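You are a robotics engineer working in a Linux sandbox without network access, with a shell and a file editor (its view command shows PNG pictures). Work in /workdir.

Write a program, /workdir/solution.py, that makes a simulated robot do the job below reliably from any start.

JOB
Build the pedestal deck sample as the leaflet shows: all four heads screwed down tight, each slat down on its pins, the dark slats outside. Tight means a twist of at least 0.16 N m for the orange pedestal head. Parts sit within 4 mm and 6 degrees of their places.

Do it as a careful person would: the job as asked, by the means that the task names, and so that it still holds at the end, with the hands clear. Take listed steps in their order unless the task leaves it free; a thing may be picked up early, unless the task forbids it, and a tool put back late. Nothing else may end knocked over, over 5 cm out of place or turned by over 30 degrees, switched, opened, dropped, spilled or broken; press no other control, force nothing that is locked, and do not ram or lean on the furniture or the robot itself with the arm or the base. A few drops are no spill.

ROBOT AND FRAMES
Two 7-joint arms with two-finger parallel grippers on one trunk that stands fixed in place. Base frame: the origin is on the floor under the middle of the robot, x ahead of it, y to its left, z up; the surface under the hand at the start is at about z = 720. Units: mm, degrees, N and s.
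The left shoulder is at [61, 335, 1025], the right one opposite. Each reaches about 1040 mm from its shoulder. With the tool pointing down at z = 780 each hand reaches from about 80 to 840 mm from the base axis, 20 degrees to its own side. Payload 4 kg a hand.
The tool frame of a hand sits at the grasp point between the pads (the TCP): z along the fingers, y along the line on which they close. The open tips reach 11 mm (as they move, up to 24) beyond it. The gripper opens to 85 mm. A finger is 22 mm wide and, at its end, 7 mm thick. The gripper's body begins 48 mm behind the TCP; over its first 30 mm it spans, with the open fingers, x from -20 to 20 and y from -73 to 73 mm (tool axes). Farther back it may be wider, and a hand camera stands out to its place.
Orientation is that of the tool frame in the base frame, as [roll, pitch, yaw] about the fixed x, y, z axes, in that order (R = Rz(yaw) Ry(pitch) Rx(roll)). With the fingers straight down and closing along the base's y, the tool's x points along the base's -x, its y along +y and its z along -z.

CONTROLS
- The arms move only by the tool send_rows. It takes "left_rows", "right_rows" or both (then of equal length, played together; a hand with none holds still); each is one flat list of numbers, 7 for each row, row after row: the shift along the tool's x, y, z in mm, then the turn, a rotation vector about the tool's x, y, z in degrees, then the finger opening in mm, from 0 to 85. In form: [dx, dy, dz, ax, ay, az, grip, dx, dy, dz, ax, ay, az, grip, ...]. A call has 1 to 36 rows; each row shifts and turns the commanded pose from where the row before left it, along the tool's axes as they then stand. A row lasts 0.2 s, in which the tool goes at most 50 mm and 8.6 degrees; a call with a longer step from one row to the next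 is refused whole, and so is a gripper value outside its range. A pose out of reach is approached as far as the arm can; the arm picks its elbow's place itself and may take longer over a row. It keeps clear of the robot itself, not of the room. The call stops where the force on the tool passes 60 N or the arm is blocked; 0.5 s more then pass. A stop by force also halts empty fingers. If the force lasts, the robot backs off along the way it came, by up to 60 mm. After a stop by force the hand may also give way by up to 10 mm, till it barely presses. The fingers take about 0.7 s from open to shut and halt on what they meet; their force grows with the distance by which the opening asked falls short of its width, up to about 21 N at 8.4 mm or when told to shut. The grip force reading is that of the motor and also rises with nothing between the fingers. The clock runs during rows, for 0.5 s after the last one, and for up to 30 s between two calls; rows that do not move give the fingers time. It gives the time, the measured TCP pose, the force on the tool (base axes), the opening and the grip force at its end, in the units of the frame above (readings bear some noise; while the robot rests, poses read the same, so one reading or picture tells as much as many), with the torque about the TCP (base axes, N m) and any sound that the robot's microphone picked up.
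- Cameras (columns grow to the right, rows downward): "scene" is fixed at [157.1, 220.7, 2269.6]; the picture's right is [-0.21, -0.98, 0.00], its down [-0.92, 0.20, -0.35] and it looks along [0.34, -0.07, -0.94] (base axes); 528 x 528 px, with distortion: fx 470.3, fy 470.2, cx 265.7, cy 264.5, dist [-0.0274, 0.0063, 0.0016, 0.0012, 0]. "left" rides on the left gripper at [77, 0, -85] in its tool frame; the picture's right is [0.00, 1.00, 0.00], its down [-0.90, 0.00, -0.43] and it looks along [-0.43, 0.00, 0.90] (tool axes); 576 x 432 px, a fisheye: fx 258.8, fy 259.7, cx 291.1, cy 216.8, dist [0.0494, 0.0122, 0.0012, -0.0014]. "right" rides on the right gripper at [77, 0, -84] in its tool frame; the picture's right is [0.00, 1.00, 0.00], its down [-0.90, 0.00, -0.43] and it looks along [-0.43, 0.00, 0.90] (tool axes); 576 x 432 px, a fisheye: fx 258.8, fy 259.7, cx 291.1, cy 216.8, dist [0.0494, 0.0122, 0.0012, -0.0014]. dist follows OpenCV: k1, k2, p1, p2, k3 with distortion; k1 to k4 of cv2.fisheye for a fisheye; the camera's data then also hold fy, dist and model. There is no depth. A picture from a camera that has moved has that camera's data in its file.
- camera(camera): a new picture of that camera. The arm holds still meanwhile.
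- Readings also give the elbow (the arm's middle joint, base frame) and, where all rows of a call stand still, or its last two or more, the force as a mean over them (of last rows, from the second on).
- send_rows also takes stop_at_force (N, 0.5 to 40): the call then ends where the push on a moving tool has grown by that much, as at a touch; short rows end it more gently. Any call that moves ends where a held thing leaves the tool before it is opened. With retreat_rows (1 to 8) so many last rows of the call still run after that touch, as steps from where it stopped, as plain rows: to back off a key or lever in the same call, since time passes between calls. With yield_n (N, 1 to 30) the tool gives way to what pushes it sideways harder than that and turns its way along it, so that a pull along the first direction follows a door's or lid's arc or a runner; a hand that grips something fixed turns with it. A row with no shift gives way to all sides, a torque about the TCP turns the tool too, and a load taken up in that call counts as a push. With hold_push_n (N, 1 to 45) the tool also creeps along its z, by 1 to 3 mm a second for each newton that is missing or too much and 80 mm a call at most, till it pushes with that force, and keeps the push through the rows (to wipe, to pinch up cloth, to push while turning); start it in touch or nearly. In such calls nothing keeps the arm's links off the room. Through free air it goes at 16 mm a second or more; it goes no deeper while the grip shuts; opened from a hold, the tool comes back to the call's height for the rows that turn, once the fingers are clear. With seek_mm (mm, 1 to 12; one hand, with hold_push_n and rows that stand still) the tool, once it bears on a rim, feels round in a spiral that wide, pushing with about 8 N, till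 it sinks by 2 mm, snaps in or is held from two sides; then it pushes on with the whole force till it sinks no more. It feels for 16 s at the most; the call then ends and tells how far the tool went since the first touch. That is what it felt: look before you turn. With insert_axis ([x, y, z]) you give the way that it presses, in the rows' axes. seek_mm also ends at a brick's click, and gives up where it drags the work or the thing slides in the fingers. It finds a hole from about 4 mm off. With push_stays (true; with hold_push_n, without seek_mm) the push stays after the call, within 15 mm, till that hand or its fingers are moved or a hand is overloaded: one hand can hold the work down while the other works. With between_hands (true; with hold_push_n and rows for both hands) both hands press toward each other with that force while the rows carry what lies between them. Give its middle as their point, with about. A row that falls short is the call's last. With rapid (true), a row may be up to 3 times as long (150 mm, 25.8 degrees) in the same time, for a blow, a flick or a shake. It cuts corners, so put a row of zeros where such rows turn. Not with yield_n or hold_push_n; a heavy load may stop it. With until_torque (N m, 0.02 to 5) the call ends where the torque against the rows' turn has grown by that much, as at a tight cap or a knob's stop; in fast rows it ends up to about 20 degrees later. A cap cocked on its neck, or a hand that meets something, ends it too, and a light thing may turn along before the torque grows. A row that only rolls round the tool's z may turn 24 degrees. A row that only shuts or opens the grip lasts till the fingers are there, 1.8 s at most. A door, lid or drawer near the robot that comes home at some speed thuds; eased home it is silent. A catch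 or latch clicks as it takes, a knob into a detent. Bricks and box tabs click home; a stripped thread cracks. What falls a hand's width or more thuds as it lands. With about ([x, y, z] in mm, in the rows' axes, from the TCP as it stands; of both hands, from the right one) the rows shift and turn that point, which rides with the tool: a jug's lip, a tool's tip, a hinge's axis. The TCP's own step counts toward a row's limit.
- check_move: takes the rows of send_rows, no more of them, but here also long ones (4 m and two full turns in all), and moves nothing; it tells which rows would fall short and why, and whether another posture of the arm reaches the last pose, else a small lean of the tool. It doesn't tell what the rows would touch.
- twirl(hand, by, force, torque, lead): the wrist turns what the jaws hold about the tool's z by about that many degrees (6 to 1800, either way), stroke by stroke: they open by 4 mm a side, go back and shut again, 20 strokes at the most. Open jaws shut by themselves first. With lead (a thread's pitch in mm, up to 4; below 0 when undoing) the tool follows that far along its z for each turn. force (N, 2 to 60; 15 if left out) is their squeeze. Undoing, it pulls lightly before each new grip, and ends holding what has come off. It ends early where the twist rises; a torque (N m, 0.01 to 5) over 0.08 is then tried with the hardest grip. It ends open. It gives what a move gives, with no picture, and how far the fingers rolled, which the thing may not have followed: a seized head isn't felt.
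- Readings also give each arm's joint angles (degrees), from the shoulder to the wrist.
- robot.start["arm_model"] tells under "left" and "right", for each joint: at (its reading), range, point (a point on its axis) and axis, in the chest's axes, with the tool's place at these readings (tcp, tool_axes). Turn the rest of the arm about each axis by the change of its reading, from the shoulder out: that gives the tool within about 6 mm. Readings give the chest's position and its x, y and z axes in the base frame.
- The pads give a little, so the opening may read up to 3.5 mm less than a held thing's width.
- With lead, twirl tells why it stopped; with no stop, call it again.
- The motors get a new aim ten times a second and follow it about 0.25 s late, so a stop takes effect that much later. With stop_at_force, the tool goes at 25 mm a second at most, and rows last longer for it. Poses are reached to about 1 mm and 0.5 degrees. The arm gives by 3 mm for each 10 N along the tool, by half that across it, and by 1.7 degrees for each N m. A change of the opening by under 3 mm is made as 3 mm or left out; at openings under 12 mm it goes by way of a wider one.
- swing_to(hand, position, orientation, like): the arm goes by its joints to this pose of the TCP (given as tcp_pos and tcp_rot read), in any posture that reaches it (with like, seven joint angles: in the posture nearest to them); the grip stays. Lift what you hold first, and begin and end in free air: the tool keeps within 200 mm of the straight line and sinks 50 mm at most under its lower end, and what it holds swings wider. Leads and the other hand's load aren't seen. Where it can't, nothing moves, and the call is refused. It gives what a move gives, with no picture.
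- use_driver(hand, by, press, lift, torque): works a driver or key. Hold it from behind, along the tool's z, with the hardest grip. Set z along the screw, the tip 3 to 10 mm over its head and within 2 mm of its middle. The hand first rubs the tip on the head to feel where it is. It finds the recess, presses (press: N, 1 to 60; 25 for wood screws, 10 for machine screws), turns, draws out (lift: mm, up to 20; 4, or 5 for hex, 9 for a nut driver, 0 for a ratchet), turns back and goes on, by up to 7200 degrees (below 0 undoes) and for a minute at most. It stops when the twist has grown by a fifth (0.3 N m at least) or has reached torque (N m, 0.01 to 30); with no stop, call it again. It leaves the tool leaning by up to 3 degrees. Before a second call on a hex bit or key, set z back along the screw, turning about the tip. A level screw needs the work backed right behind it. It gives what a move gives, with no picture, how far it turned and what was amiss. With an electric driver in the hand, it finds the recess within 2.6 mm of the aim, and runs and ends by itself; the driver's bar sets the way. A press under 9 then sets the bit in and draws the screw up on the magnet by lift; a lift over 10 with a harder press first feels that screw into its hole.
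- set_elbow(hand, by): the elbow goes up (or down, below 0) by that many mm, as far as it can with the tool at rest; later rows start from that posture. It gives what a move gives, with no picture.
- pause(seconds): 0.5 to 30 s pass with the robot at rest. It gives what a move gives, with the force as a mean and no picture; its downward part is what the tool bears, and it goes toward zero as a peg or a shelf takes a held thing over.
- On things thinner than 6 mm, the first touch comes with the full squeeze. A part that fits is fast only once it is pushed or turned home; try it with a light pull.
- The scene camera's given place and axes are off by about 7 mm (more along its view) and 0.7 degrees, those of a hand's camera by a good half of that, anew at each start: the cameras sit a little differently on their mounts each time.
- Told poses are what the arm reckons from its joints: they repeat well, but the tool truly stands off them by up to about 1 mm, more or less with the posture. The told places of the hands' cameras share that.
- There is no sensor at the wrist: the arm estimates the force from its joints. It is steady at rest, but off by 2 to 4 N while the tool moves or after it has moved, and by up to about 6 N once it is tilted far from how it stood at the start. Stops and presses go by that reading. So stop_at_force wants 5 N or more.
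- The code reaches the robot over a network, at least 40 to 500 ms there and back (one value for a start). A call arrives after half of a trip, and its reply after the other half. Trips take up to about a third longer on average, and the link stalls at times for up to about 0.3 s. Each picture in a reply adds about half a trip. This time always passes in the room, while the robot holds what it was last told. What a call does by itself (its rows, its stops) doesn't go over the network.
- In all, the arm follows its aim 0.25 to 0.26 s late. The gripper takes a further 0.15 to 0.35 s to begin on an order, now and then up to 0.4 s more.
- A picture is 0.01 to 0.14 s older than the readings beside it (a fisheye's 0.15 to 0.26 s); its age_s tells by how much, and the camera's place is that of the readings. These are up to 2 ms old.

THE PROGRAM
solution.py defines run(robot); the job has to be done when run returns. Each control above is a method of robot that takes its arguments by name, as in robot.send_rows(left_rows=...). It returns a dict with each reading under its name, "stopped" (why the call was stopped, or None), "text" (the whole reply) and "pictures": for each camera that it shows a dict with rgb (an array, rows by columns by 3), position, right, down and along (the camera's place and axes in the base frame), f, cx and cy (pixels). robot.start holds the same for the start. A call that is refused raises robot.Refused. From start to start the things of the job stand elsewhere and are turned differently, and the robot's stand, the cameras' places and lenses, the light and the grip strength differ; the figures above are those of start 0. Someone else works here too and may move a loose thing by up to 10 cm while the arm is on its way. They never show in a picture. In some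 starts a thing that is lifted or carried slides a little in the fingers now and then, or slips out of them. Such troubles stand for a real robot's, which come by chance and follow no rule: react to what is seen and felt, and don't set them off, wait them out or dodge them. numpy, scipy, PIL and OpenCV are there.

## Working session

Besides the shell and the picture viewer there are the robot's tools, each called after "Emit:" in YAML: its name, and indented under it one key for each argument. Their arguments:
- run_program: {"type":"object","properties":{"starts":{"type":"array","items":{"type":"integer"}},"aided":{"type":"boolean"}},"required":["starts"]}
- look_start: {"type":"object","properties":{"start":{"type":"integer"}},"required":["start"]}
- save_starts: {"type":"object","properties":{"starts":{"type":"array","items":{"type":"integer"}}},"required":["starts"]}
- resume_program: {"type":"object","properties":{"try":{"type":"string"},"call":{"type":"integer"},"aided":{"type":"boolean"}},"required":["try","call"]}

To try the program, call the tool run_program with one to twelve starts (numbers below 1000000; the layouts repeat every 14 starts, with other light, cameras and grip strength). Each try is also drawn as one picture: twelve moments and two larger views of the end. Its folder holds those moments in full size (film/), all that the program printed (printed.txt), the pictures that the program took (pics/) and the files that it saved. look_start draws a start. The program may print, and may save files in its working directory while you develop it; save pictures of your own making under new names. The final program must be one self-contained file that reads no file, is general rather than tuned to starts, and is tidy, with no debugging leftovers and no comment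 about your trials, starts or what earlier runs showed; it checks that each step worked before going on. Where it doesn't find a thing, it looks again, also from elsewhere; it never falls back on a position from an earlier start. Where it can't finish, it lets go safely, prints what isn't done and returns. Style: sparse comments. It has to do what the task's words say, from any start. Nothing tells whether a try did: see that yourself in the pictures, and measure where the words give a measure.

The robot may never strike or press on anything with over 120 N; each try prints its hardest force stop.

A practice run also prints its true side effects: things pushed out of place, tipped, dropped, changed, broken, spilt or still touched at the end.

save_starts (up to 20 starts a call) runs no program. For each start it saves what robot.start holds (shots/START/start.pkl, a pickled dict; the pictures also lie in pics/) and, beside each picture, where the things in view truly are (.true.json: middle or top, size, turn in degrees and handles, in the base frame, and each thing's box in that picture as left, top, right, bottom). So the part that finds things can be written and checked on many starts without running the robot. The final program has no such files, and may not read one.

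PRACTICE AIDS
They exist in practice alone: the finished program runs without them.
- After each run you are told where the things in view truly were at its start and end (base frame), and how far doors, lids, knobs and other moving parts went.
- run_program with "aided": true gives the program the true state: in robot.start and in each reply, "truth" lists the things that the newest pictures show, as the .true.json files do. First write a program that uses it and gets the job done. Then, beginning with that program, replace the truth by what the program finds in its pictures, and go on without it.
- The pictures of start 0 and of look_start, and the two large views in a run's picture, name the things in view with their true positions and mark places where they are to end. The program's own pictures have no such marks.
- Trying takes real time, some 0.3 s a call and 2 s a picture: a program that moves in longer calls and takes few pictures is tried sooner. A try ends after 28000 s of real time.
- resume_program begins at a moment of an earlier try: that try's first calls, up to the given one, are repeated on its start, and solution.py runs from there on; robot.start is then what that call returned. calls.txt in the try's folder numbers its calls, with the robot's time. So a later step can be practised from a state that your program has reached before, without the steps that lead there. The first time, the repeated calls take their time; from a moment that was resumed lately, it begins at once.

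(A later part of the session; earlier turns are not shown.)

```bash
cd /workdir; cat src/h_job.py
```

```text
# ---------------------------------------------------------------- the job

TABLE = 720.
LEAD = 4.
STALL_TORQUE = .34
# Heights of the parts' undersides over that of the paver.
HEAD_LOOSE, HEAD_TIGHT, PAD_SEAT, JOIST_SEAT = 37., 25., 55., 63.
STUDS = [(x, y) for x in (STUD_X, -STUD_X) for y in (STUD_Y, -STUD_Y)]
STEPS = ([('head', x, y) for x, y in STUDS] + [('pad', x, y) for x, y in STUDS]
         + [('joist', 0, y) for y in (STUD_Y, -STUD_Y)] + [('rim', x, 0) for x in (SLOT, -SLOT)]
         + [('sand', x, 0) for x in (PINS[2], PINS[1])] + [('walnut', x, 0) for x in (PINS[3], PINS[0])])
# Where each arm looks from: the point in the paver's frame, the wrist's roll, the height and the tilt.
STATIONS = dict(left=[(0, 0, -135, 170, 0), (0, 0, -55, 150, -15), (0, 0, 35, 150, 10), (0, 0, 125, 150, -20),
                      (-15, 330, 80, 210, 0), (-15, 490, 0, 190, 0)],
                right=[(-20, -430, 150, 210, 0), (0, -450, 70, 200, 0), (40, -430, -10, 200, 0),
                       (-40, -460, -90, 200, 0), (-20, -210, -100, 180, 0), (-40, -120, -25, 170, 0)])


def raised(pose, by):
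    return shift(z=by) @ pose


def backed_off(tool, by):
    """Up by so much, in the plane between the pads."""
    way = UP - tool[2, 1] * tool[:3, 1]
    return shift(*way * by / way[2]) @ tool


def off_seat(part, seat):
    """How far a part stands over a seat and beside it."""
    spots = np.zeros((1, 3)) if part.kind in DISCS else grid((-STUD_Y, STUD_Y), [0], [0])
    moves = apply(inv(seat) @ part.pose, spots) - spots * np.sign(seat[:3, 0] @ part.pose[:3, 0])
    return moves[:, 2].max() + 9 * (lean(part.pose) > 5), np.abs(moves[:, :2]).max()


class Job:
    def __init__(self, robot):
        self.robot = robot
        self.arms = self.left, self.right = Arm(robot, 'left'), Arm(robot, 'right')
        self.board = self.paver = self.room = None
        self.loose, self.placed, self.lost, self.racks, self.strays = [], {}, [], [], []
        self.pushes, self.dragged = collections.Counter(), []

    # ------------------------------------------------------------ what is where

    def things(self, but=None):
        return [thing for thing in [self.board, self.paver, *self.placed.values(), *self.loose] if thing is not but]

    def terrain(self, but=None):
        return Terrain(self.things(but) + self.racks + [self.room])

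    def seat(self, step):
        kind, x, y = step
        if kind in ('head', 'pad', 'joist'):
            return self.paver.pose @ shift(x, y, dict(head=HEAD_LOOSE, pad=PAD_SEAT, joist=JOIST_SEAT)[kind])
        a, b = (apply(self.placed['joist', 0, side].pose, (x, 0, 0)) for side in (-STUD_Y, STUD_Y))
        z = self.paver.pose[2, 3] + JOIST_SEAT + (.5 if kind == 'rim' else 28)
        return shift(*(a + b)[:2] / 2, z) @ turn(z=np.degrees(np.arctan2(*(b - a)[1::-1])))

    def free_seats(self, kind):
        """The seats that a part of this kind could fall into now."""
        todo = [step for step in STEPS if step not in self.placed]
        kinds = SLATS if kind in SLATS else [kind]
        return [self.seat(step) for step in todo if step[0] in kinds and todo[0][0] in kinds]

    def survey(self):
        views = [arm.first_view for arm in self.arms]
        for y in (200, 450, -50, None):
            self.paver = find_paver(views, TABLE + BOARD[2])
            if self.paver:
                break
            if y is None:
                raise Trouble('the paver was not found')
            self.left.move(self.left.vantage((680, y, TABLE), -90, 260))
            views = [self.left.look()]
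        views = {arm: [] for arm in self.arms}
        for arm in self.arms:
            for pose in self.stations(arm):
                arm.move(pose)
                views[arm].append(arm.look())
            arm.move(arm.rest)
            arm.posture = arm.joints
        left, right = views.values()
        calibrate(left[:4], [self.paver], [(9, 9, 9, .01, .01, 2)])
        calibrate(right, [copy.copy(self.paver)], [(.1, .1, .1, .01, .01, .02)])
        learn_plywood(self.paver, left)
        learn_plywood(self.paver, right)
        self.board = find_board(left + right, self.paver)
        self.room = Thing('room', self.board.pose)
        calibrate(right, [copy.copy(self.paver), copy.copy(self.board)],
                  [(1, 1, .7, .01, .01, .2), (1.5, 3, .7, .01, .01, .2)])
        for kind in COUNTS:
            self.take_stock(left + right, kind)
        for kind in COUNTS:
            self.search(kind)
        self.racks = [Thing('rack', part.pose) for part in self.loose if part.kind == 'rim']

    def stations(self, arm):
        return [arm.vantage(apply(self.paver.pose, (x, y, 0)), *way) for x, y, *way in STATIONS[arm.name]]

    def missing(self, kind):
        return COUNTS[kind] - sum(thing.kind == kind for thing in self.things())

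    def take_stock(self, views, kind, near=None, fallen=False):
        table = apply(self.board.pose, grid((-215, 370), (-640, 630), (-2, 190)))
        low, high = table.min(0), table.max(0)
        if near is not None:
            span = 190 if kind in DISCS else 290
            low, high = (np.clip(np.clip(near, low, high) + side, low, high) for side in (-span, span))
        if self.missing(kind) and fallen:
            found = seek_fallen(kind, self.missing(kind), views, self.things(), low, high, self.free_seats(kind))
            self.loose += found
            self.strays += found
        elif self.missing(kind):
            self.loose += seek(kind, self.missing(kind), views, self.things(), low, high)

    def look_from(self, arm, poses):
        views, arm.grip = [], OPEN
        room, points = Terrain([self.board, self.room]), np.vstack(hand_points(85, 85))
        for pose in poses:
            inward = unit((self.board.pose[:3, 3] - pose[:3, 3]) * [1, 1, 0])
            options = np.array([arm.drawn_in(shift(*inward * by) @ pose) for by in range(0, 400, 15)])
            self.travel(arm, options[(room.rise(options, points, 20) < 0).argmax()])
            views.append(arm.look())
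        return views

    def search_near(self, kind, near):
        near = np.r_[near[:2], self.paver.pose[2, 3]]
        arm = min(self.arms, key=lambda a: np.linalg.norm(a.shoulder - near) + 150 * (apart(a.pose, a.rest) < 10))
        views = self.look_from(arm, [arm.vantage(near, roll, 180 if kind in DISCS else 220, 0, aside)
                                     for roll, aside in ((-100, 35), (0, 0), (100, 35))])
        if np.linalg.norm(near - self.paver.pose[:3, 3]) < 260:
            self.find_deck(views)
        doubtful = [part for part in self.loose
                    if np.linalg.norm(part.middle - near) < 200 and not self.still_there(part, views, 3)]
        self.loose = [part for part in self.loose if part not in doubtful]
        self.take_stock(views, kind, near, True)
        for part in doubtful:
            if part.kind != kind and not self.still_there(part, views, 3):
                self.take_stock(views, part.kind, part.middle, True)
            if self.missing(part.kind) and not overlaps(part, self.loose):
                self.loose.append(part)
        return views

    def search(self, kind, near=None):
        """Looks for missing parts round where one was last, then over the whole table, then bit by bit."""
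        views = [] if near is None else self.search_near(kind, near)
        if self.missing(kind):
            for arm in self.arms:
                views += self.look_from(arm, [arm.drawn_in(raised(pose, 30)) for pose in self.stations(arm)[1:]])
            self.take_stock(views, kind, None, True)
        for point in apply(self.board.pose, grid([70], (-200, 200, -450, 450), [0])):
            if self.missing(kind):
                self.search_near(kind, point)

    def lose(self, part):
        self.loose = [other for other in self.loose if other is not part]
        self.lost.append(part)

    def find_deck(self, views):
        """The deck stands loose, so it may have been shoved."""
        deck, sigma = [self.paver, *self.placed.values()], (4, 4, .2, .01, .01, 1.5)
        align(deck, views, sigma, self.things())
        merit = edge_support(self.paver, views, deck).min()
        if merit < .55 and (paver := find_paver(views, self.paver.pose[2, 3])):
            change = paver.pose @ inv(self.paver.pose)
            moved = [Thing(thing.kind, raised(change, -change[2, 3]) @ thing.pose) for thing in deck]
            align(moved, views, sigma, moved)
            if edge_support(moved[0], views, moved).min() > merit + .1:
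                for thing, new in zip(deck, moved):
                    thing.pose = new.pose

    def track_deck(self, view, others):
        """Takes up the small error that the arm's poses have in its present posture."""
        deck = [self.paver, *self.placed.values()]
        align(deck, [view], (1, 1, .3, .01, .01, .3), others, reaches=(7, 4, 2.5, 2))
        for joist in deck:
            if joist.kind == 'joist':
                align([joist], [view], (.4, .4, .01, .01, .01, .3), others, reaches=(3, 2))

    # ------------------------------------------------------------ moving parts

    def travel(self, arm, goal):
        """Goes over everything to the goal, once the other arm is out of the way."""
        for other in self.arms:
            if other is not arm and goal is not arm.rest and apart(other.pose, other.rest) > 10:
                self.travel(other, other.rest)
        points = np.vstack(hand_points(round(arm.gap), max(round(arm.gap), round(arm.grip))))
        if arm.load:
            points = np.vstack([points, apply(arm.hold, arm.load.solid.skin(8.))])
        things, room, floor = Terrain(self.things(arm.load)), Terrain([self.board, self.room]), self.paver.pose[2, 3]
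        if room.rise(goal[None], points, 0)[0] > 0:
            raise Trouble(f'there is no room for the {arm.name} hand')
        open_air = apply(self.board.pose, (-110, 0, 200))
        open_air[1] = np.clip((arm.pose[1, 3] + goal[1, 3]) / 2, open_air[1] - 400, open_air[1] + 200)
        for stops in ([], [shift(*open_air - T[:3, 3]) @ T for T in (arm.pose, goal)]):
            way = np.array([arm.pose] + arm.route(stops + [goal], 20))
            lowest = (points @ way[:, 2, :3].T + way[:, 2, 3]).min(0)
            rise = np.maximum(things.rise(way, points, 22) + 18, floor + 60 - lowest)
            if not stops:
                rise = np.maximum(rise, room.rise(way, points, 9) + 5)
            top = (way[:, 2, 3] + rise)[rise > 0].max(initial=0)
            if top < floor + 330:
                break
        ends = [[arm.drawn_in(raised(T, top - T[2, 3]))] * int(T[2, 3] < top) for T in (arm.pose, goal)]
        arm.move(*ends[0], *(arm.drawn_in(raised(T, max(top - T[2, 3], 0))) for T in stops), *ends[1], goal)

    def still_there(self, part, views, sigma):
        before, tilt = part.pose, 2 if lean(part.pose) > 2.5 else .3
        sigmas = sigma, sigma, .5, tilt, tilt, sigma / 2
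        if best_fit(part, views, self.things(part), [before], sigmas, shift(*part.middle), unseen=1) < SEEN:
            part.pose = before
            return False
        return True

    def way_out(self, part):
        """The shortest level move after which a part can be lifted without catching under the deck."""
        def clearance(things, moves):
            points = (part.skin(4.) + moves[:, None]).reshape(-1, 3)
            return min((thing.distance(points).min() for thing in things), default=np.inf)

        deck = [self.paver, *self.placed.values()]
        bars, lift = [thing for thing in deck[1:] if thing.kind not in DISCS], np.outer(range(25, 110, 12), UP)
        for way in np.vstack([ring(0, 0, 1)] + [ring(length, 4, 18) for length in (10, 20, 35, 55, 80, 110)]):
            if clearance(bars, way + lift) > 3 and (not way.any() or clearance(deck, np.linspace(4 * UP, way, 6)) > -2):
                return way
        return np.zeros(3)

    def pick(self, arm, part, choice):
        grip, planned = choice.grip, part.pose @ choice.twist
        part.pose, arm.grip = planned, grip.opening
        arm.failed_picks.append(planned @ grip.pose)
        hover = arm.drawn_in(backed_off(raised(planned @ grip.pose, choice.rise), 65))
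        self.travel(arm, hover)
        if not self.still_there(part, [arm.look()], 3):
            self.lose(part)
            raise Trouble(f'a {part.kind} is not where it was')
        arm.failed_picks.pop()
        choice = choose(arm, part.pose, AS_IT_IS, grip, self.terrain(part), grip.spare + 1, slack=5)
        if apart(planned, part.pose) > 6 or choice.cost == np.inf:
            raise Trouble(f'a {part.kind} lies otherwise than it seemed')
        tool = raised(part.pose @ grip.pose, choice.rise)
        arm.feel(arm.drawn_in(backed_off(tool, 30)), tool, step=5)
        if arm.pose[2, 3] < tool[2, 3] + 2.5:
            self.still_there(part, [arm.look()], 1)
            aside = self.way_out(part)
            if arm.grasp(part, grip):
                moves = [4 * UP, aside] * bool(aside.any()) + [aside + 16 * UP]
                arm.feel(*(arm.drawn_in(shift(*move) @ arm.pose) for move in moves), force=15, step=5)
                return grip
        arm.failed_picks.append(tool)
        self.lose(part)
        self.let_go(arm, grip.opening)
        raise Trouble(f'the fingers did not get round a {part.kind}')

    def measure_hold(self, arm, view, unseen=1.):
        """The part may have swung between the pads or slid down them, but not up."""
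        part, pads = arm.load, arm.pose @ shift(z=tip(arm.gap) - 6)
        slides = sorted(grid((0, -9, 9, -18, 18), (0, 8), (0, -9, 9, -20, 20)).tolist(), key=np.linalg.norm)
        starts = [pads @ shift(x, 0, z) @ turn(y=pitch) @ inv(pads) @ part.pose for x, z, pitch in slides]
        for sliding in (2, .05):
            merit = best_fit(part, [view], [], starts, (4, .6, sliding, .7, 4, .5), pads, unseen)
            if (part.pose @ inv(arm.pose @ arm.hold) @ pads)[2, 3] < pads[2, 3] + 1:
                break
        if merit < SEEN:
            part.pose = arm.pose @ arm.hold
            raise Trouble(f'a {part.kind} does not sit in the fingers as it did')
        arm.hold = inv(arm.pose) @ part.pose

    def let_go(self, arm, opening, aside=(0, 0, 0)):
        arm.load = None
        arm.set_grip(opening)
        clear = shift(*aside) @ arm.pose
        if np.linalg.norm(aside) > 1:
            clear = arm.leaned(clear, clear[:3, 3])
            arm.feel(clear, step=2)
        arm.move(*(arm.drawn_in(backed_off(clear, by)) for by in (12, 28, 55)))

    def set_down(self, arm, grip, spot):
        part, terrain = arm.load, self.terrain(arm.load)

        def aim():
            choice = choose(arm, spot, twists(part.kind, 'rest'), grip._replace(pose=inv(arm.hold)), terrain, 9, 6)
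            if choice.cost == np.inf:
                raise Trouble(f'a {part.kind} cannot be set down')
            return spot @ choice.twist @ inv(arm.hold), choice

        self.travel(arm, arm.drawn_in(raised(aim()[0], 30)))
< truncated lines 290-383 >
...ost(option):
            hindrance, thing, way = option
            return hindrance + sum(np.linalg.norm(start - thing.middle) < 10 and unit(way) @ unit(earlier) > .6
                                   for start, earlier in self.dragged)

        _, part, way = min(options, key=cost)
        arm, top = self.nearest_arm(part), np.r_[part.middle[:2], Terrain([self.board, part]).under(part.middle, 7)]
        self.dragged.append((part.middle, way))
        self.lose(part)
        if abs(self.touch(arm, part, top, heading(part.pose) + np.arange(0, 360, 90), 0)) < 8:
            goal = shift(*way) @ arm.aim
            arm.send([arm.aim] * 3 + arm.route([goal], 3) + [goal], hold_push_n=8)
        arm.aim = arm.pose
        arm.move(arm.drawn_in(raised(arm.pose, 40)))

    def hand_over(self, given, onward):
        """Passes a bar from the right hand to the left, which takes it a quarter turn nearer to its top."""
        giver, taker, part = self.right, self.left, self.right.load
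        place = shift(*apply(self.board.pose, (-40, -270, 120))) @ turn(x=45 - 90 * quarter(given))
        self.travel(giver, place @ shift(z=-SECTIONS[part.kind][1] / 2) @ inv(giver.hold))
        self.measure_hold(giver, giver.look())
        hand = cKDTree(apply(giver.pose, np.vstack(hand_points(given.width, given.opening))))
        choice = cheapest(Choice(cost + grip.cost + taker.strain(tool[None])[0], grip) for cost, grip in onward
                          for tool in [part.pose @ grip.pose] if quarter(grip) == quarter(given) - 1
                          and hand.query(apply(tool, np.vstack(hand_points(grip.width, grip.opening))))[0].min() > 15)
        if choice.cost == np.inf:
            raise Trouble(f'a {part.kind} cannot be handed over')
        grip = choice.grip
        tool, taker.grip = part.pose @ grip.pose, grip.opening
        taker.move(taker.drawn_in(tool @ shift(z=-100)), tool @ shift(z=-45))
        if taker.feel(tool, step=5) or not taker.grasp(part, grip):
            giver, given = taker, grip
        giver.load = None
        giver.set_grip(given.opening)
        giver.move(*(giver.drawn_in(giver.pose @ shift(z=-by)) for by in (15, 35, 100)), giver.rest)
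        if not taker.load:
            raise Trouble(f'a {part.kind} was not handed over')
        return grip

    def fetch(self, step):
        """Gets a part for this step into the left hand, the right way up."""
        kind, seat = step[0], self.seat(step)
        parts = [part for part in self.loose if part.kind == kind]
        parts = [part for part in parts if part in self.strays] or parts
        part, terrain = parts[0], self.terrain(parts[0])
        onward = [(choose(self.left, seat, twists(kind, 'seat'), grip, terrain, DROP[kind]).cost, grip)
                  for grip in grips(kind)]
        if min(cost for cost, _ in onward) == np.inf:
            raise Trouble(f'the seat of a {kind} is out of reach')
        if kind in DISCS or part.pose[2, 2] > abs(part.pose[2, 1]):
            return self.obtain(self.left, parts, onward)
        sides = [(3 * quarter(grip), grip) for grip in odd_grips(kind)
                 if quarter(grip) in (1, 2) and grip.pose[0, 3] < -25 and -.1 < grip.pose[0, 2] < .5]
        while quarter(given := self.obtain(self.right, [part], sides)) == 2:
            spots = list(self.spots(part, self.arms)[0])
            grip = self.hand_over(given, [(self.place(self.left, part, grip, spots, terrain).cost, grip)
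                                          for grip in odd_grips(kind) if quarter(grip) == 1])
            self.set_down(self.left, grip, self.place(self.left, part, grip, spots, terrain).spot)
        return self.hand_over(given, onward)

    def make_room(self, step):
        """Moves aside the parts that the hand could hardly get at once this step is done."""
        kind = step[0]
        deck, coming = Thing('deck', self.paver.pose), Thing(kind, self.seat(step))
        for part in list(self.loose):
            alone = part.kind == kind and sum(other.kind == kind for other in self.loose) == 1
            gap, stray = deck.distance(part.skin(8.)).min(), part in self.strays
            aloft = part.skin(8.)[:, 2].min() > deck.pose[2, 3] + 5 or (gap < 0 and stray)
            if (part.kind == kind and (alone or stray)) or (gap > 85 and not aloft):
                continue
            others, any_grip = self.things(part) + [self.room], [(0, grip) for grip in grips(part.kind)]
            now, then = (choose_pick(self.left, part.kind, part.pose, Terrain(others + more), any_grip).cost
                         for more in ([], [coming]))
            if (aloft or then > now + 1.6) and (plan := self.plan_relay(part, self.left, any_grip)).arm:
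                self.relay(plan)

    # ------------------------------------------------------------ fitting parts

    def insert(self, step, grip):
        arm, part, kind = self.left, self.left.load, step[0]
        terrain = self.terrain(part)

        def aim():
            seat, held = self.seat(step), grip._replace(pose=inv(arm.hold))
            choice = choose(arm, seat, twists(kind, 'seat'), held, terrain, DROP[kind] + 1, 3)
            if choice.cost == np.inf:
                raise Trouble(f'a {kind} cannot be seated as it is held')
            return seat, seat @ choice.twist @ inv(arm.hold), choice.rise

        seat, tool, rise = aim()
        self.travel(arm, arm.drawn_in(raised(tool, ENTRY[kind] + 22)))
        for dx, dy in ((0, 0), (0, 0), (0, 1.2), (0, -1.2), (1.2, 0), (-1.2, 0), (0, 2.2), (0, -2.2)):
            for _ in range(3):
                view = arm.look()
                self.measure_hold(arm, view, unseen=0)
                self.track_deck(view, self.things())
                before, (seat, tool, rise) = tool, aim()
                arm.feel(arm.drawn_in(raised(tool, ENTRY[kind] + 8)), step=5)
                if apart(before, tool) < 2.5 and np.linalg.norm(rotvec(inv(before) @ tool)) < 3:
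                    break
            tool = raised(shift(*seat[:3, :3] @ (dx, dy, 0)) @ tool, rise + .5)
            arm.feel(arm.drawn_in(raised(tool, max(ENTRY[kind] + 3 - rise, 0))), tool, force=6, step=2)
            if part.pose[2, 3] - seat[2, 3] < max(ENTRY[kind] - 3.5, rise + 2):
                pads = apply(arm.pose, (0, 0, tip(arm.gap) - 8))
                upright = about(apply(part.pose, (0, 0, 14)), turn(*-swing(part.pose[:3, 2])))
                return self.let_go(arm, grip.opening, (apply(upright, pads) - pads) * [1, 1, 0] * (kind == 'rim'))
            arm.move(arm.drawn_in(raised(arm.pose, 10)))
        raise Trouble(f'a {kind} did not go into its seat')

    def inspect(self, part, seat, heights=(0, 5, 11)):
        """Gives how far the part is seen to stand over its seat and beside it."""
        arm = self.left
        if part.kind in ('joist', 'rim'):
            side = arm.pose[:3, 1] * [1, 1, 0]
            side *= -np.sign(side @ arm.stretch(arm.pose))
            arm.move(arm.drawn_in(shift(*side * (70 + side @ (seat[:3, 3] - arm.pose[:3, 3]))) @ arm.pose))
        view, others, before = arm.look(), self.things(part), self.paver.pose
        part.pose = seat
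        self.track_deck(view, others + [part])
        seat = self.paver.pose @ inv(before) @ seat
        sigma = (1.5, 1, 3, 3, 2, 1) if len(heights) > 1 else (2, 1, .3, .2, .2, 1)
        if best_fit(part, [view], others, [seat @ shift(z=z) for z in heights], sigma) < SEEN:
            return np.inf, np.inf
        return off_seat(part, seat)

    def touch(self, arm, part, point, yaws, opening):
        """Sets the finger tips down on a point of the part. Gives how far over it they came to bear."""
        over = shift(*point + tip(opening) * UP)
        tools = np.array([arm.leaned(over @ turn(z=yaw) @ DOWN, point) for yaw in yaws])
        clear = self.terrain(part).rise(tools, hand_points(opening, opening)[1], 6) < -3
        costs = np.where(clear, arm.strain(tools, 5), np.inf)
        if costs.min() == np.inf:
            raise Trouble(f'a {part.kind} is out of reach')
        tool, arm.grip = tools[costs.argmin()], opening
        self.travel(arm, arm.drawn_in(raised(tool, 40)))
        if not arm.feel(arm.drawn_in(raised(tool, 20)), step=5):
            arm.feel(raised(tool, -12), force=9, step=2)
        return apply(arm.pose, hand_shape(opening)[0].corners)[:, 2].min() - point[2]

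    def press(self, part, seat):
        """Pushes on the part's middle. Gives how far it is felt to stand over its seat."""
        arm, top = self.left, apply(seat, (0, 0, SECTIONS[part.kind][1]))
        yaws = [arm.bearing(top)] if part.kind in DISCS else [heading(seat), heading(seat) + 180]
        high = self.touch(arm, part, top, yaws, 28 if part.kind in DISCS else 0 if part.kind == 'rim' else 14)
        arm.grip = 70
        arm.move(arm.drawn_in(raised(arm.pose, 50)))
        return high if high > -5 else np.inf

    def seated(self, part, step, fell_in):
        """Checks by eye, and by a push where that leaves doubt; the gaps of the deck hide a slat's height."""
        high, beside = (np.inf, 0) if fell_in or part.kind in SLATS else self.inspect(part, self.seat(step))
        if high > 2.2 and beside < 5:
            high = self.press(part, self.seat(step))
            if high < 2.2:
                _, beside = self.inspect(part, self.seat(step), heights=[0])
        return high < 2.2 and beside < 3.5

    def fit_part(self, step):
        fell_in = [part for part in self.loose if part.kind == step[0] and off_seat(part, self.seat(step))[1] < 3.5
                   and lean(part.pose) < 12 and self.pushes[step] < 2]
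        self.pushes[step] = self.pushes[step] + 1 if fell_in else 0
        if fell_in:
            part = fell_in[0]
        else:
            grip = self.fetch(step)
            part = self.left.load
            self.insert(step, grip)
        if not self.seated(part, step, fell_in):
            self.lose(part)
            raise Trouble(f'a {part.kind} does not sit right')
        self.loose.remove(part)
        self.placed[step] = part

    def screw(self, step):
        """Turns a head down stroke by stroke, slowly at the end, until it stalls the wrist twice over."""
        arm, head, stud = self.left, self.placed[step], self.paver.pose @ shift(*step[1:])
        facing = shift(*stud[:3, 3]) @ turn(z=arm.bearing(stud[:3, 3]))

        def tool(roll, height):
            return facing @ turn(z=roll) @ shift(z=max(height, HEAD_TIGHT) + 17) @ DOWN @ turn(y=tilt) @ shift(z=-10)

        def rolled():
            side = (inv(facing) @ arm.aim)[:3, 1]
            return np.degrees(np.arctan2(side[0], -side[1]))

        for tilt in range(0, 32, 2):
            rolls = [roll for roll in range(0, 101, 20) if np.isfinite(arm.strain(tool(roll, HEAD_TIGHT)[None])[0])]
            if len(rolls) > 3:
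                break
        else:
            raise Trouble('a head is out of reach')
        height, sweep, stalls = min(HEAD_LOOSE, (inv(stud) @ head.pose)[2, 3] + .5), rolls[-1], 0
        arm.grip = 68
        self.travel(arm, arm.drawn_in(raised(tool(sweep, height), 65)))
        blocked = arm.feel(arm.drawn_in(raised(tool(sweep, height), 30)), tool(sweep, height), step=5)
        while not blocked and stalls < 2 and height > HEAD_TIGHT - 1.2 * LEAD:
            if rolled() < 25 - sweep:
                arm.set_grip(68)
                arm.take_up_drift(.6)
                arm.send([tool(roll, height) for roll in np.r_[np.arange(rolled(), sweep, 8.), sweep, sweep]])
            arm.set_grip(0)
            if abs(arm.gap - 52) > 4:
                break
            roll, free = rolled(), (height - HEAD_TIGHT) / LEAD * 360 - 70
            angles = spread(0, min(free, roll + sweep), 7) if free > 25 else spread(0, roll + sweep, 3.5)
            stroke = [tool(roll - angle, height - angle / 360 * LEAD) for angle in angles + angles[0]]
            stopped = arm.send(stroke, until_torque=STALL_TORQUE)
            turned = roll - rolled()
            height -= turned / 360 * LEAD
            stalls = stalls + 1 if stopped and turned < 6 else 0
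            if stopped:
                arm.set_grip(68)
        self.let_go(arm, 68)
        high, beside = self.inspect(head, stud @ shift(z=HEAD_TIGHT))
        if beside > 3:
            del self.placed[step]
            self.lose(head)
        if stalls < 2 or high > 2.2 or beside > 3:
            raise Trouble('a head is not screwed down')
        head.pose = self.paver.pose @ shift(*step[1:], HEAD_TIGHT)

    # ------------------------------------------------------------ the whole

    def free_hands(self):
        """Puts down by feel whatever is still held."""
        for arm in self.arms:
            if arm.tangled:
                arm.untangle()
        for arm in self.arms:
            if part := arm.load:
                grip = Grip(inv(arm.hold), round(arm.gap), min(round(arm.gap) + 14, 85), 0, 0)
                place = self.place(arm, part, grip, self.spots(part, {arm, self.left})[0], self.terrain(part))
                if place.cost == np.inf:
                    raise Trouble(f'there is no place to set a {part.kind} down')
                tool = place.spot @ place.way.twist @ grip.pose
                self.travel(arm, arm.drawn_in(raised(tool, 40)))
                arm.feel(raised(tool, place.way.rise - 2), force=6, step=2.5)
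                self.lose(part)
                self.let_go(arm, grip.opening)

    def do(self, step):
        kind = step[0]
        self.free_hands()
        while self.lost:
            part = self.lost.pop()
            self.search(part.kind, part.middle)
        if step not in self.placed:
            if not any(part.kind == kind for part in self.loose):
                self.search(kind)
            if not any(part.kind == kind for part in self.loose):
                raise Hopeless(f'no {kind} was found')
            self.make_room(step)
            self.fit_part(step)
        if kind == 'head':
            self.screw(step)

    def withdraw(self):
        self.free_hands()
        for arm in self.arms:
            self.travel(arm, arm.rest)

    def persist(self, work, patience):
        """Tells whether the work went through before the patience ran out."""
        while patience > 0:
            try:
                work()
                return True
            except (Trouble, self.robot.Refused) as trouble:
                print(f'Trouble: {trouble}.')
                patience -= 6 if isinstance(trouble, Hopeless) else 1
                if isinstance(trouble, Slipped):
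                    self.lose(trouble.part)
        return False


def run(robot):
    job, todo = Job(robot), list(STEPS)
    if job.persist(job.survey, 3):
        while todo and job.persist(functools.partial(job.do, todo[0]), 16):
            todo.pop(0)
        job.persist(job.withdraw, 3)
    print('Not done: ' + ', '.join(kind for kind, _, _ in todo) if todo else 'The deck sample is built.')
```

```bash
cd /workdir; cat src/f_arm.py; cat src/z_debug.py; cat dev/build.sh
```

```text
# ---------------------------------------------------------------- arms

WRIST = 309.5
REACH = 725.
OPEN = 85.


class Arm:
    """Keeps the measured pose, and the commanded one (aim) from which the rows go on."""

    def __init__(self, robot, name):
        self.robot, self.name = robot, name
        model = robot.start['arm_model'][name]
        self.shoulder = np.add(robot.start['chest position'], [*model['point'][0][:2], model['point'][1][2]])
        self.roll_sign = -np.sign(np.dot(model['axis'][6], model['tool_axes'][2]))
        self.rest = shift(*self.shoulder) @ shift(240, 40 * np.sign(self.shoulder[1]), -10) @ DOWN
        self.grip, self.load, self.hold, self.width = OPEN, None, None, 0.
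        self.failed_picks, self.posture, self.tangled = [], None, False
        self.read(robot.start)
        self.aim = self.pose
        self.camera = Camera(robot.start['pictures'][name], self.pose)
        self.first_view = View(robot.start['pictures'][name], self.camera, self.pose, self.gap)

    def read(self, reply):
        self.pose = shift(*reply[self.name + '_tcp_pos'])
        self.pose[:3, :3] = Rotation.from_euler('xyz', reply[self.name + '_tcp_rot'], degrees=True).as_matrix()
        self.gap, self.twist = reply[self.name + '_finger_gap'], reply[self.name + '_torque'][2]
        self.joints = list(reply[self.name + '_joint angles'])
        self.roll = self.roll_sign * self.joints[6]
        if self.load:
            self.load.pose = self.pose @ self.hold
        return reply['stopped']

    def send(self, poses, **options):
        """Plays one row for each pose. Gives the reason if they were stopped."""
        for first in range(0, len(poses), 36):
            way = [self.aim, *poses[first:first + 36]]
            steps = [inv(a) @ b for a, b in zip(way, way[1:])]
            rows = [round(float(v), 5) for T in steps for v in (*T[:3, 3], *rotvec(T), self.grip)]
            stopped = self.read(self.robot.send_rows(**{self.name + '_rows': rows}, **options))
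            self.aim = self.pose if stopped or not self.is_at(way[-1]) else way[-1]
            if self.load and (self.gap < self.width - 6 or 'left the tool' in (stopped or '')):
                part, self.load = self.load, None
                raise Slipped(part)
            if stopped:
                return stopped
        return None

    def is_at(self, pose):
        return apart(self.pose, pose) < 7 and np.linalg.norm(rotvec(inv(self.pose) @ pose)) < 4

    def stretch(self, poses):
        """From the shoulder to the wrist."""
        return poses[..., :3, 3] - WRIST * poses[..., :3, 2] - self.shoulder

    def bearing(self, point):
        return np.degrees(np.arctan2(point[1] - self.shoulder[1], point[0] - self.shoulder[0]))

    def coordinates(self, pose, roll=0.):
        """Position, lean and twist; of the equal twists, the one that the wrist takes near this roll."""
        tilt = swing(-pose[:3, 2])
        near = self.bearing(self.shoulder + self.stretch(pose)) + roll
        return np.r_[pose[:3, 3], tilt, near + wrap(heading(turn(*-tilt) @ pose) - near)]

    def route(self, goals, step=45.):
        poses, a = [], self.coordinates(self.aim, self.roll)
        for goal in goals:
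            way = self.coordinates(goal) - a
            if abs(wrap(way[6])) < 15:
                way[6] = wrap(way[6])
            n = int(max(np.linalg.norm(way[:3]) / step, (np.linalg.norm(way[3:6]) + abs(way[6])) / 8.4)) + 1
            poses += [shift(*c[:3]) @ turn(*c[3:6]) @ turn(z=c[6]) @ DOWN for c in np.linspace(a, a + way, n + 1)[1:]]
            a = a + way
        return poses

    def strain(self, poses, slack=0.):
        """How awkward each of these poses is; infinite where the arm cannot take it."""
        stretch = self.stretch(poses)
        length = np.maximum(np.linalg.norm(stretch, axis=1), np.linalg.norm(stretch + 16 * UP, axis=1))
        ahead, aside, along = np.einsum('ni,nij->jn', unit(stretch), poses[:, :3, :3])
        roll, tilt = np.degrees([np.abs(np.arctan2(aside, ahead)), np.arccos(np.clip(-poses[:, 2, 2], -1, 1))])
        able = (length < REACH + slack) & (length > 330) & (along > -.4) & (along < .9)
        able &= (roll < 125 + slack) & (tilt < 56 + slack)
        return np.where(able, (roll / 150) ** 2 + (tilt / 25) ** 2 + np.maximum(0, length - 705) / 40, np.inf)

    def drawn_in(self, pose):
        """The pose, moved level toward the shoulder until it is in reach."""
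        stretch = self.stretch(pose)
        level = stretch * [1, 1, 0]
        excess = np.linalg.norm(level) - np.sqrt(max((REACH + 2) ** 2 - stretch[2] ** 2, 0))
        return shift(*-unit(level) * max(excess, 0)) @ pose

    def leaned(self, pose, pivot):
        """The pose, leaned about the pivot toward the shoulder until it is in reach."""
        axis = unit(np.cross(self.stretch(pose), UP))
        for angle in range(36):
            result = about(pivot, turn(*axis * angle)) @ pose
            if np.linalg.norm(self.stretch(result)) < REACH - 8:
                break
        return self.drawn_in(result)

    def vantage(self, point, roll, height, tilt=0., aside=-25.):
        """A pose from which the camera has a good view of the point."""
        twist = self.bearing(point) + roll
        return self.leaned(shift(*point) @ turn(z=twist) @ shift(aside, 0, height) @ DOWN @ turn(y=tilt), point)

    def move(self, *goals):
        poses = self.route(goals, 30. if self.load else 45.)
        stopped = self.send(poses + poses[-1:])
        if not stopped and not self.is_at(goals[-1]) and apart(self.pose, goals[-1]) < 20:
            stopped = self.feel(goals[-1]) and 'a touch'
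        if stopped or not self.is_at(goals[-1]):
            self.tangled = True
            if stopped:
                raise Hopeless(f'the {self.name} arm was stopped ({stopped})')
            raise Trouble(f'the {self.name} arm fell short')
        self.take_up_drift(.25)

    def untangle(self):
        """Lifts the hand and goes by the joints to the usual posture at rest."""
        self.tangled = False
        self.send(self.route([self.drawn_in(shift(z=max(self.rest[2, 3] - self.pose[2, 3], 0)) @ self.pose)], 25))
        angles = Rotation.from_matrix(self.rest[:3, :3]).as_euler('xyz', degrees=True)
        self.read(self.robot.swing_to(hand=self.name, position=self.rest[:3, 3].tolist(),
                                      orientation=angles.tolist(), like=self.posture))
        self.aim = self.pose

    def take_up_drift(self, share):
        miss = inv(self.aim) @ self.pose
        self.aim = self.aim @ nudge(np.r_[miss[:3, 3], rotvec(miss)] * share)

    def feel(self, *goals, force=8., step=4.):
        """Moves gently. Tells whether a touch stopped the hand."""
        poses = self.route(goals, step)
        return bool(self.send(poses + poses[-1:], stop_at_force=force))

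        if opening != self.grip:
            self.grip = opening
            self.send([self.aim] * 2)

    def grasp(self, part, grip):
        """Shuts the fingers, which centres the part between them. Tells whether they hold it."""
        self.set_grip(0)
        if not -5 < self.gap - grip.width < 3:
            return False
        pads = shift(z=tip(grip.width) - 8)
        miss = inv(self.pose @ pads) @ part.pose @ grip.pose @ pads
        slide = shift(miss[0, 3], 0, miss[2, 3]) @ turn(y=rotvec(miss)[1])
        self.load, self.hold, self.width = part, pads @ slide @ inv(grip.pose @ pads), self.gap
        return True

    def look(self):
        return View(self.robot.camera(camera=self.name)['pictures'][self.name], self.camera, self.pose, self.gap)




# ---------------------------------------------------------------- development only
import pickle, time, traceback, base64
np.set_printoptions(precision=2, suppress=True, linewidth=200)
SNAP = None
HOOK = None
MODES = []
class Rec:
    def __init__(s, r):
        s.r = r; s.start = r.start; s.f = open('rec.pkl', 'wb'); s.put('start', {}, r.start); s.Refused = r.Refused; s.n = 0; s.clock = 0; s.last = r.start; s.truth = []
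    def put(s, *a): pickle.dump(a, s.f); s.f.flush()
    def __getattr__(s, n):
        def f(**k):
            s.n += 1
            try: o = getattr(s.r, n)(**k)
            except s.Refused as e: s.put(n, k, {'refused': str(e)}); raise
            s.put(n, k, o); s.clock = o.get('clock', s.clock); s.last = o
            if n == 'camera': s.truth = o.get('truth') or []
            return o
        return f
def snapshot(job):
    st = {k: v for k, v in ROB.start.items() if k not in ('pictures', 'text', 'truth')}
    st['pictures'] = {c: {k: v for k, v in p.items() if k != 'rgb'} for c, p in ROB.start['pictures'].items()}
    T = lambda t: (t.kind, t.pose.tolist())
    return dict(start=st, paver=T(job.paver), board=T(job.board), loose=[T(t) for t in job.loose], racks=[T(t) for t in job.racks], placed={k: T(t) for k, t in job.placed.items()}, lost=[T(t) for t in job.lost],
                arms=[(a.aim.tolist(), a.grip, a.camera.mount.tolist(), a.camera.plywood.tolist()) for a in job.arms])
def restore(job, S):
    T = lambda t: Thing(t[0], np.array(t[1]))
    job.paver, job.board = T(S['paver']), T(S['board']); job.room = Thing('room', job.board.pose)
    job.loose, job.racks, job.lost = ([T(t) for t in S[k]] for k in ('loose', 'racks', 'lost')); job.placed = {k: T(t) for k, t in S['placed'].items()}
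    for a, (f, g, m, p) in zip(job.arms, S['arms']): a.aim, a.grip, a.camera.mount, a.camera.plywood = np.array(f), g, np.array(m), np.array(p)
_run = run
def run(robot):
    global ROB, RNG
    ROB = robot if hasattr(type(robot), 'replay') else Rec(robot)
    RNG = np.random.default_rng(int(abs(robot.start['pictures']['left']['cx'] * 1000 + robot.start['left_tcp_pos'][0] * 10)) if not SNAP else 1)
    if MODES: INJECT.update(MODES[RNG.integers(len(MODES))]); print('practice drops', INJECT)
    if SNAP:
        S = pickle.loads(base64.b64decode(SNAP)); ROB.start = S['start']; del STEPS[:STEPS.index(S['step'])]
        for p in ROB.start['pictures'].values(): p['rgb'] = np.zeros((432, 576, 3))
        if S.get('count'): del STEPS[S['count']:]
        def survey(job):
            restore(job, S); r = ROB.pause(seconds=.5)
            for a in job.arms: a.read(r)
            if HOOK: HOOK(job)
        Job.survey = survey
    try: _run(ROB)
    except RuntimeError as e: print(e)
    except Exception: print(traceback.format_exc()[-700:])
    print('END clock', ROB.clock, 'cpu', round(time.process_time()))
DBG = open('dbg.txt', 'w')
def log(*a): print('#%d t%.0f' % (ROB.n, ROB.clock), *a, flush=True, file=DBG)
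NAMES = {'black': 'pad', 'orang': 'head', 'alumi': 'joist', 'ivory': 'rim', 'sand ': 'sand', 'walnu': 'walnut', 'pedes': 'paver'}
def err(t):
    c = apply(t.pose, (t.solid.low + t.solid.high) / 2); s = '%s at %s yaw %.1f lean %.1f' % (t.kind, c.round(1), heading(t.pose), lean(t.pose))
    tr = ROB.truth['things'] if isinstance(ROB.truth, dict) else ROB.truth
    same = [x for x in tr if NAMES.get(x['name'][:5]) == t.kind]
    if not same: return s
    x = min(same, key=lambda x: np.linalg.norm(x['centre'] - c))
    return s + ' | err %s yaw %.1f tilt %s' % ((c - x['centre']).round(1), 0 if t.kind in DISCS else wrap(heading(t.pose) - x['yaw'] - 90 * (t.kind == 'joist'), 180), x['tilt'])
_send = Arm.send
INJECT = {}; LEFT = 0; COUNT = None; LIMIT = 2300
def send(self, poses, **o):
    global COUNT, LEFT
    if ROB.clock > LIMIT: raise RuntimeError('time')
    if self.load and COUNT is not None:
        if COUNT < len(poses):
            way = [self.aim, *poses[:COUNT + 3]][:37]; part = self.load; k = COUNT; COUNT = None; LEFT -= 1
            rows = [round(float(v), 5) for i, (a, b) in enumerate(zip(way, way[1:])) for T in [inv(a) @ b] for v in (*T[:3, 3], *rotvec(T), 0 if i < k else self.width + 6)]
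            self.read(ROB.send_rows(**{self.name + '_rows': rows}, **o)); self.aim = self.pose; self.load = None; self.grip = round(self.width + 6)
            log('INJECTED', part.kind, part.middle.round()); raise Slipped(part)
        COUNT -= len(poses)
    r = _send(self, poses, **o); L = ROB.last
    sound = [l for l in L.get('text', '').split('\n') if 'sound' in l.lower() or 'heard' in l.lower()]
    log('   ', self.name[0], len(poses), 'to', poses[-1][:3, 3].round(1), 'err', (self.pose[:3, 3] - poses[-1][:3, 3]).round(1), np.linalg.norm(rotvec(inv(self.pose) @ poses[-1])).round(1),
        'gap', self.gap, 'F', L[self.name + '_wrist_force'], 'j', np.round(L[self.name + '_joint angles']).astype(int)[[2, 3, 5, 6]], 'T' if 'until_torque' in o else 't', self.twist, *(['STOP', r[11:70]] if r else []), *sound)
    return r
Arm.send = send
def wrapm(cls, name, after):
    old = getattr(cls, name)
    def f(self, *a, **k):
        try: r = old(self, *a, **k)
        except Trouble as e:
            if not hasattr(e, 'logged'): log('!!', name, e); e.logged = 1
            raise
        if after: log(' ', name, after(self, r, *a))
        return r
    setattr(cls, name, f)
_bf = best_fit
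def best_fit(part, *a, **k):
    global MERIT, BEFORE
    BEFORE = part.pose; MERIT = _bf(part, *a, **k); return MERIT
def change(p): return 'merit %.2f moved %s %s; %s' % (MERIT, (p.pose[:3, 3] - BEFORE[:3, 3]).round(1), rotvec(inv(BEFORE) @ p.pose).round(1), err(p))
wrapm(Job, 'still_there', lambda j, r, p, *a: change(p))
wrapm(Job, 'measure_hold', lambda j, r, arm, *a: change(arm.load))
wrapm(Job, 'inspect', lambda j, r, p, *a: '%s %s' % (np.round(r, 1), change(p)))
wrapm(Job, 'track_deck', lambda j, r, *a: '%s %.2f' % (j.paver.pose[:3, 3].round(1), heading(j.paver.pose)))
wrapm(Job, 'take_stock', lambda j, r, *a: '\n' + '\n'.join('      ' + err(t) for t in j.loose if t.kind == a[1]))
wrapm(Job, 'press', lambda j, r, *a: '%.1f' % r); wrapm(Job, 'find_deck', lambda j, r, *a: '%s %.2f' % (j.paver.pose[:3, 3].round(1), heading(j.paver.pose))); wrapm(Arm, 'untangle', lambda a, r: a.joints)
for n in ('pick', 'insert', 'screw', 'fit_part', 'set_down', 'search', 'travel', 'hand_over', 'drag'): wrapm(Job, n, None if n == 'travel' else lambda *a: 'done')
_grasp = Arm.grasp
def grasp(self, part, grip):
    global COUNT
    two = self.name == 'left' and self.pose[2, 3] > 830 and abs(self.pose[2, 1]) > .6
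    r = _grasp(self, part, grip); log('  grasp', self.name, r, 'gap', self.gap, 'of', grip.width, 'tilt %.0f' % (180 - lean(self.pose)))
    COUNT = int(RNG.integers(5, 15)) if LEFT > 0 and not two else None
    return r
Arm.grasp = grasp
_do = Job.do
def do(self, step):
    global LEFT, COUNT, LASTSTEP
    if step == LASTSTEP: return _do(self, step)
    LEFT = INJECT.get(step[0], 0); COUNT = None; LASTSTEP = step
    log('STEP', step); pickle.dump(dict(snapshot(self), step=step, call=ROB.n), open('snap%02d.pkl' % ALLSTEPS.index(step), 'wb')); return _do(self, step)
Job.do = do; ALLSTEPS = list(STEPS); LASTSTEP = None
cd /workdir; if [ "$1" = final ]; then cat src/[a-y]_*.py > solution.py; else cat src/[a-z]_*.py > solution.py; fi; python3 -c "import solution" ; wc -l solution.py
```

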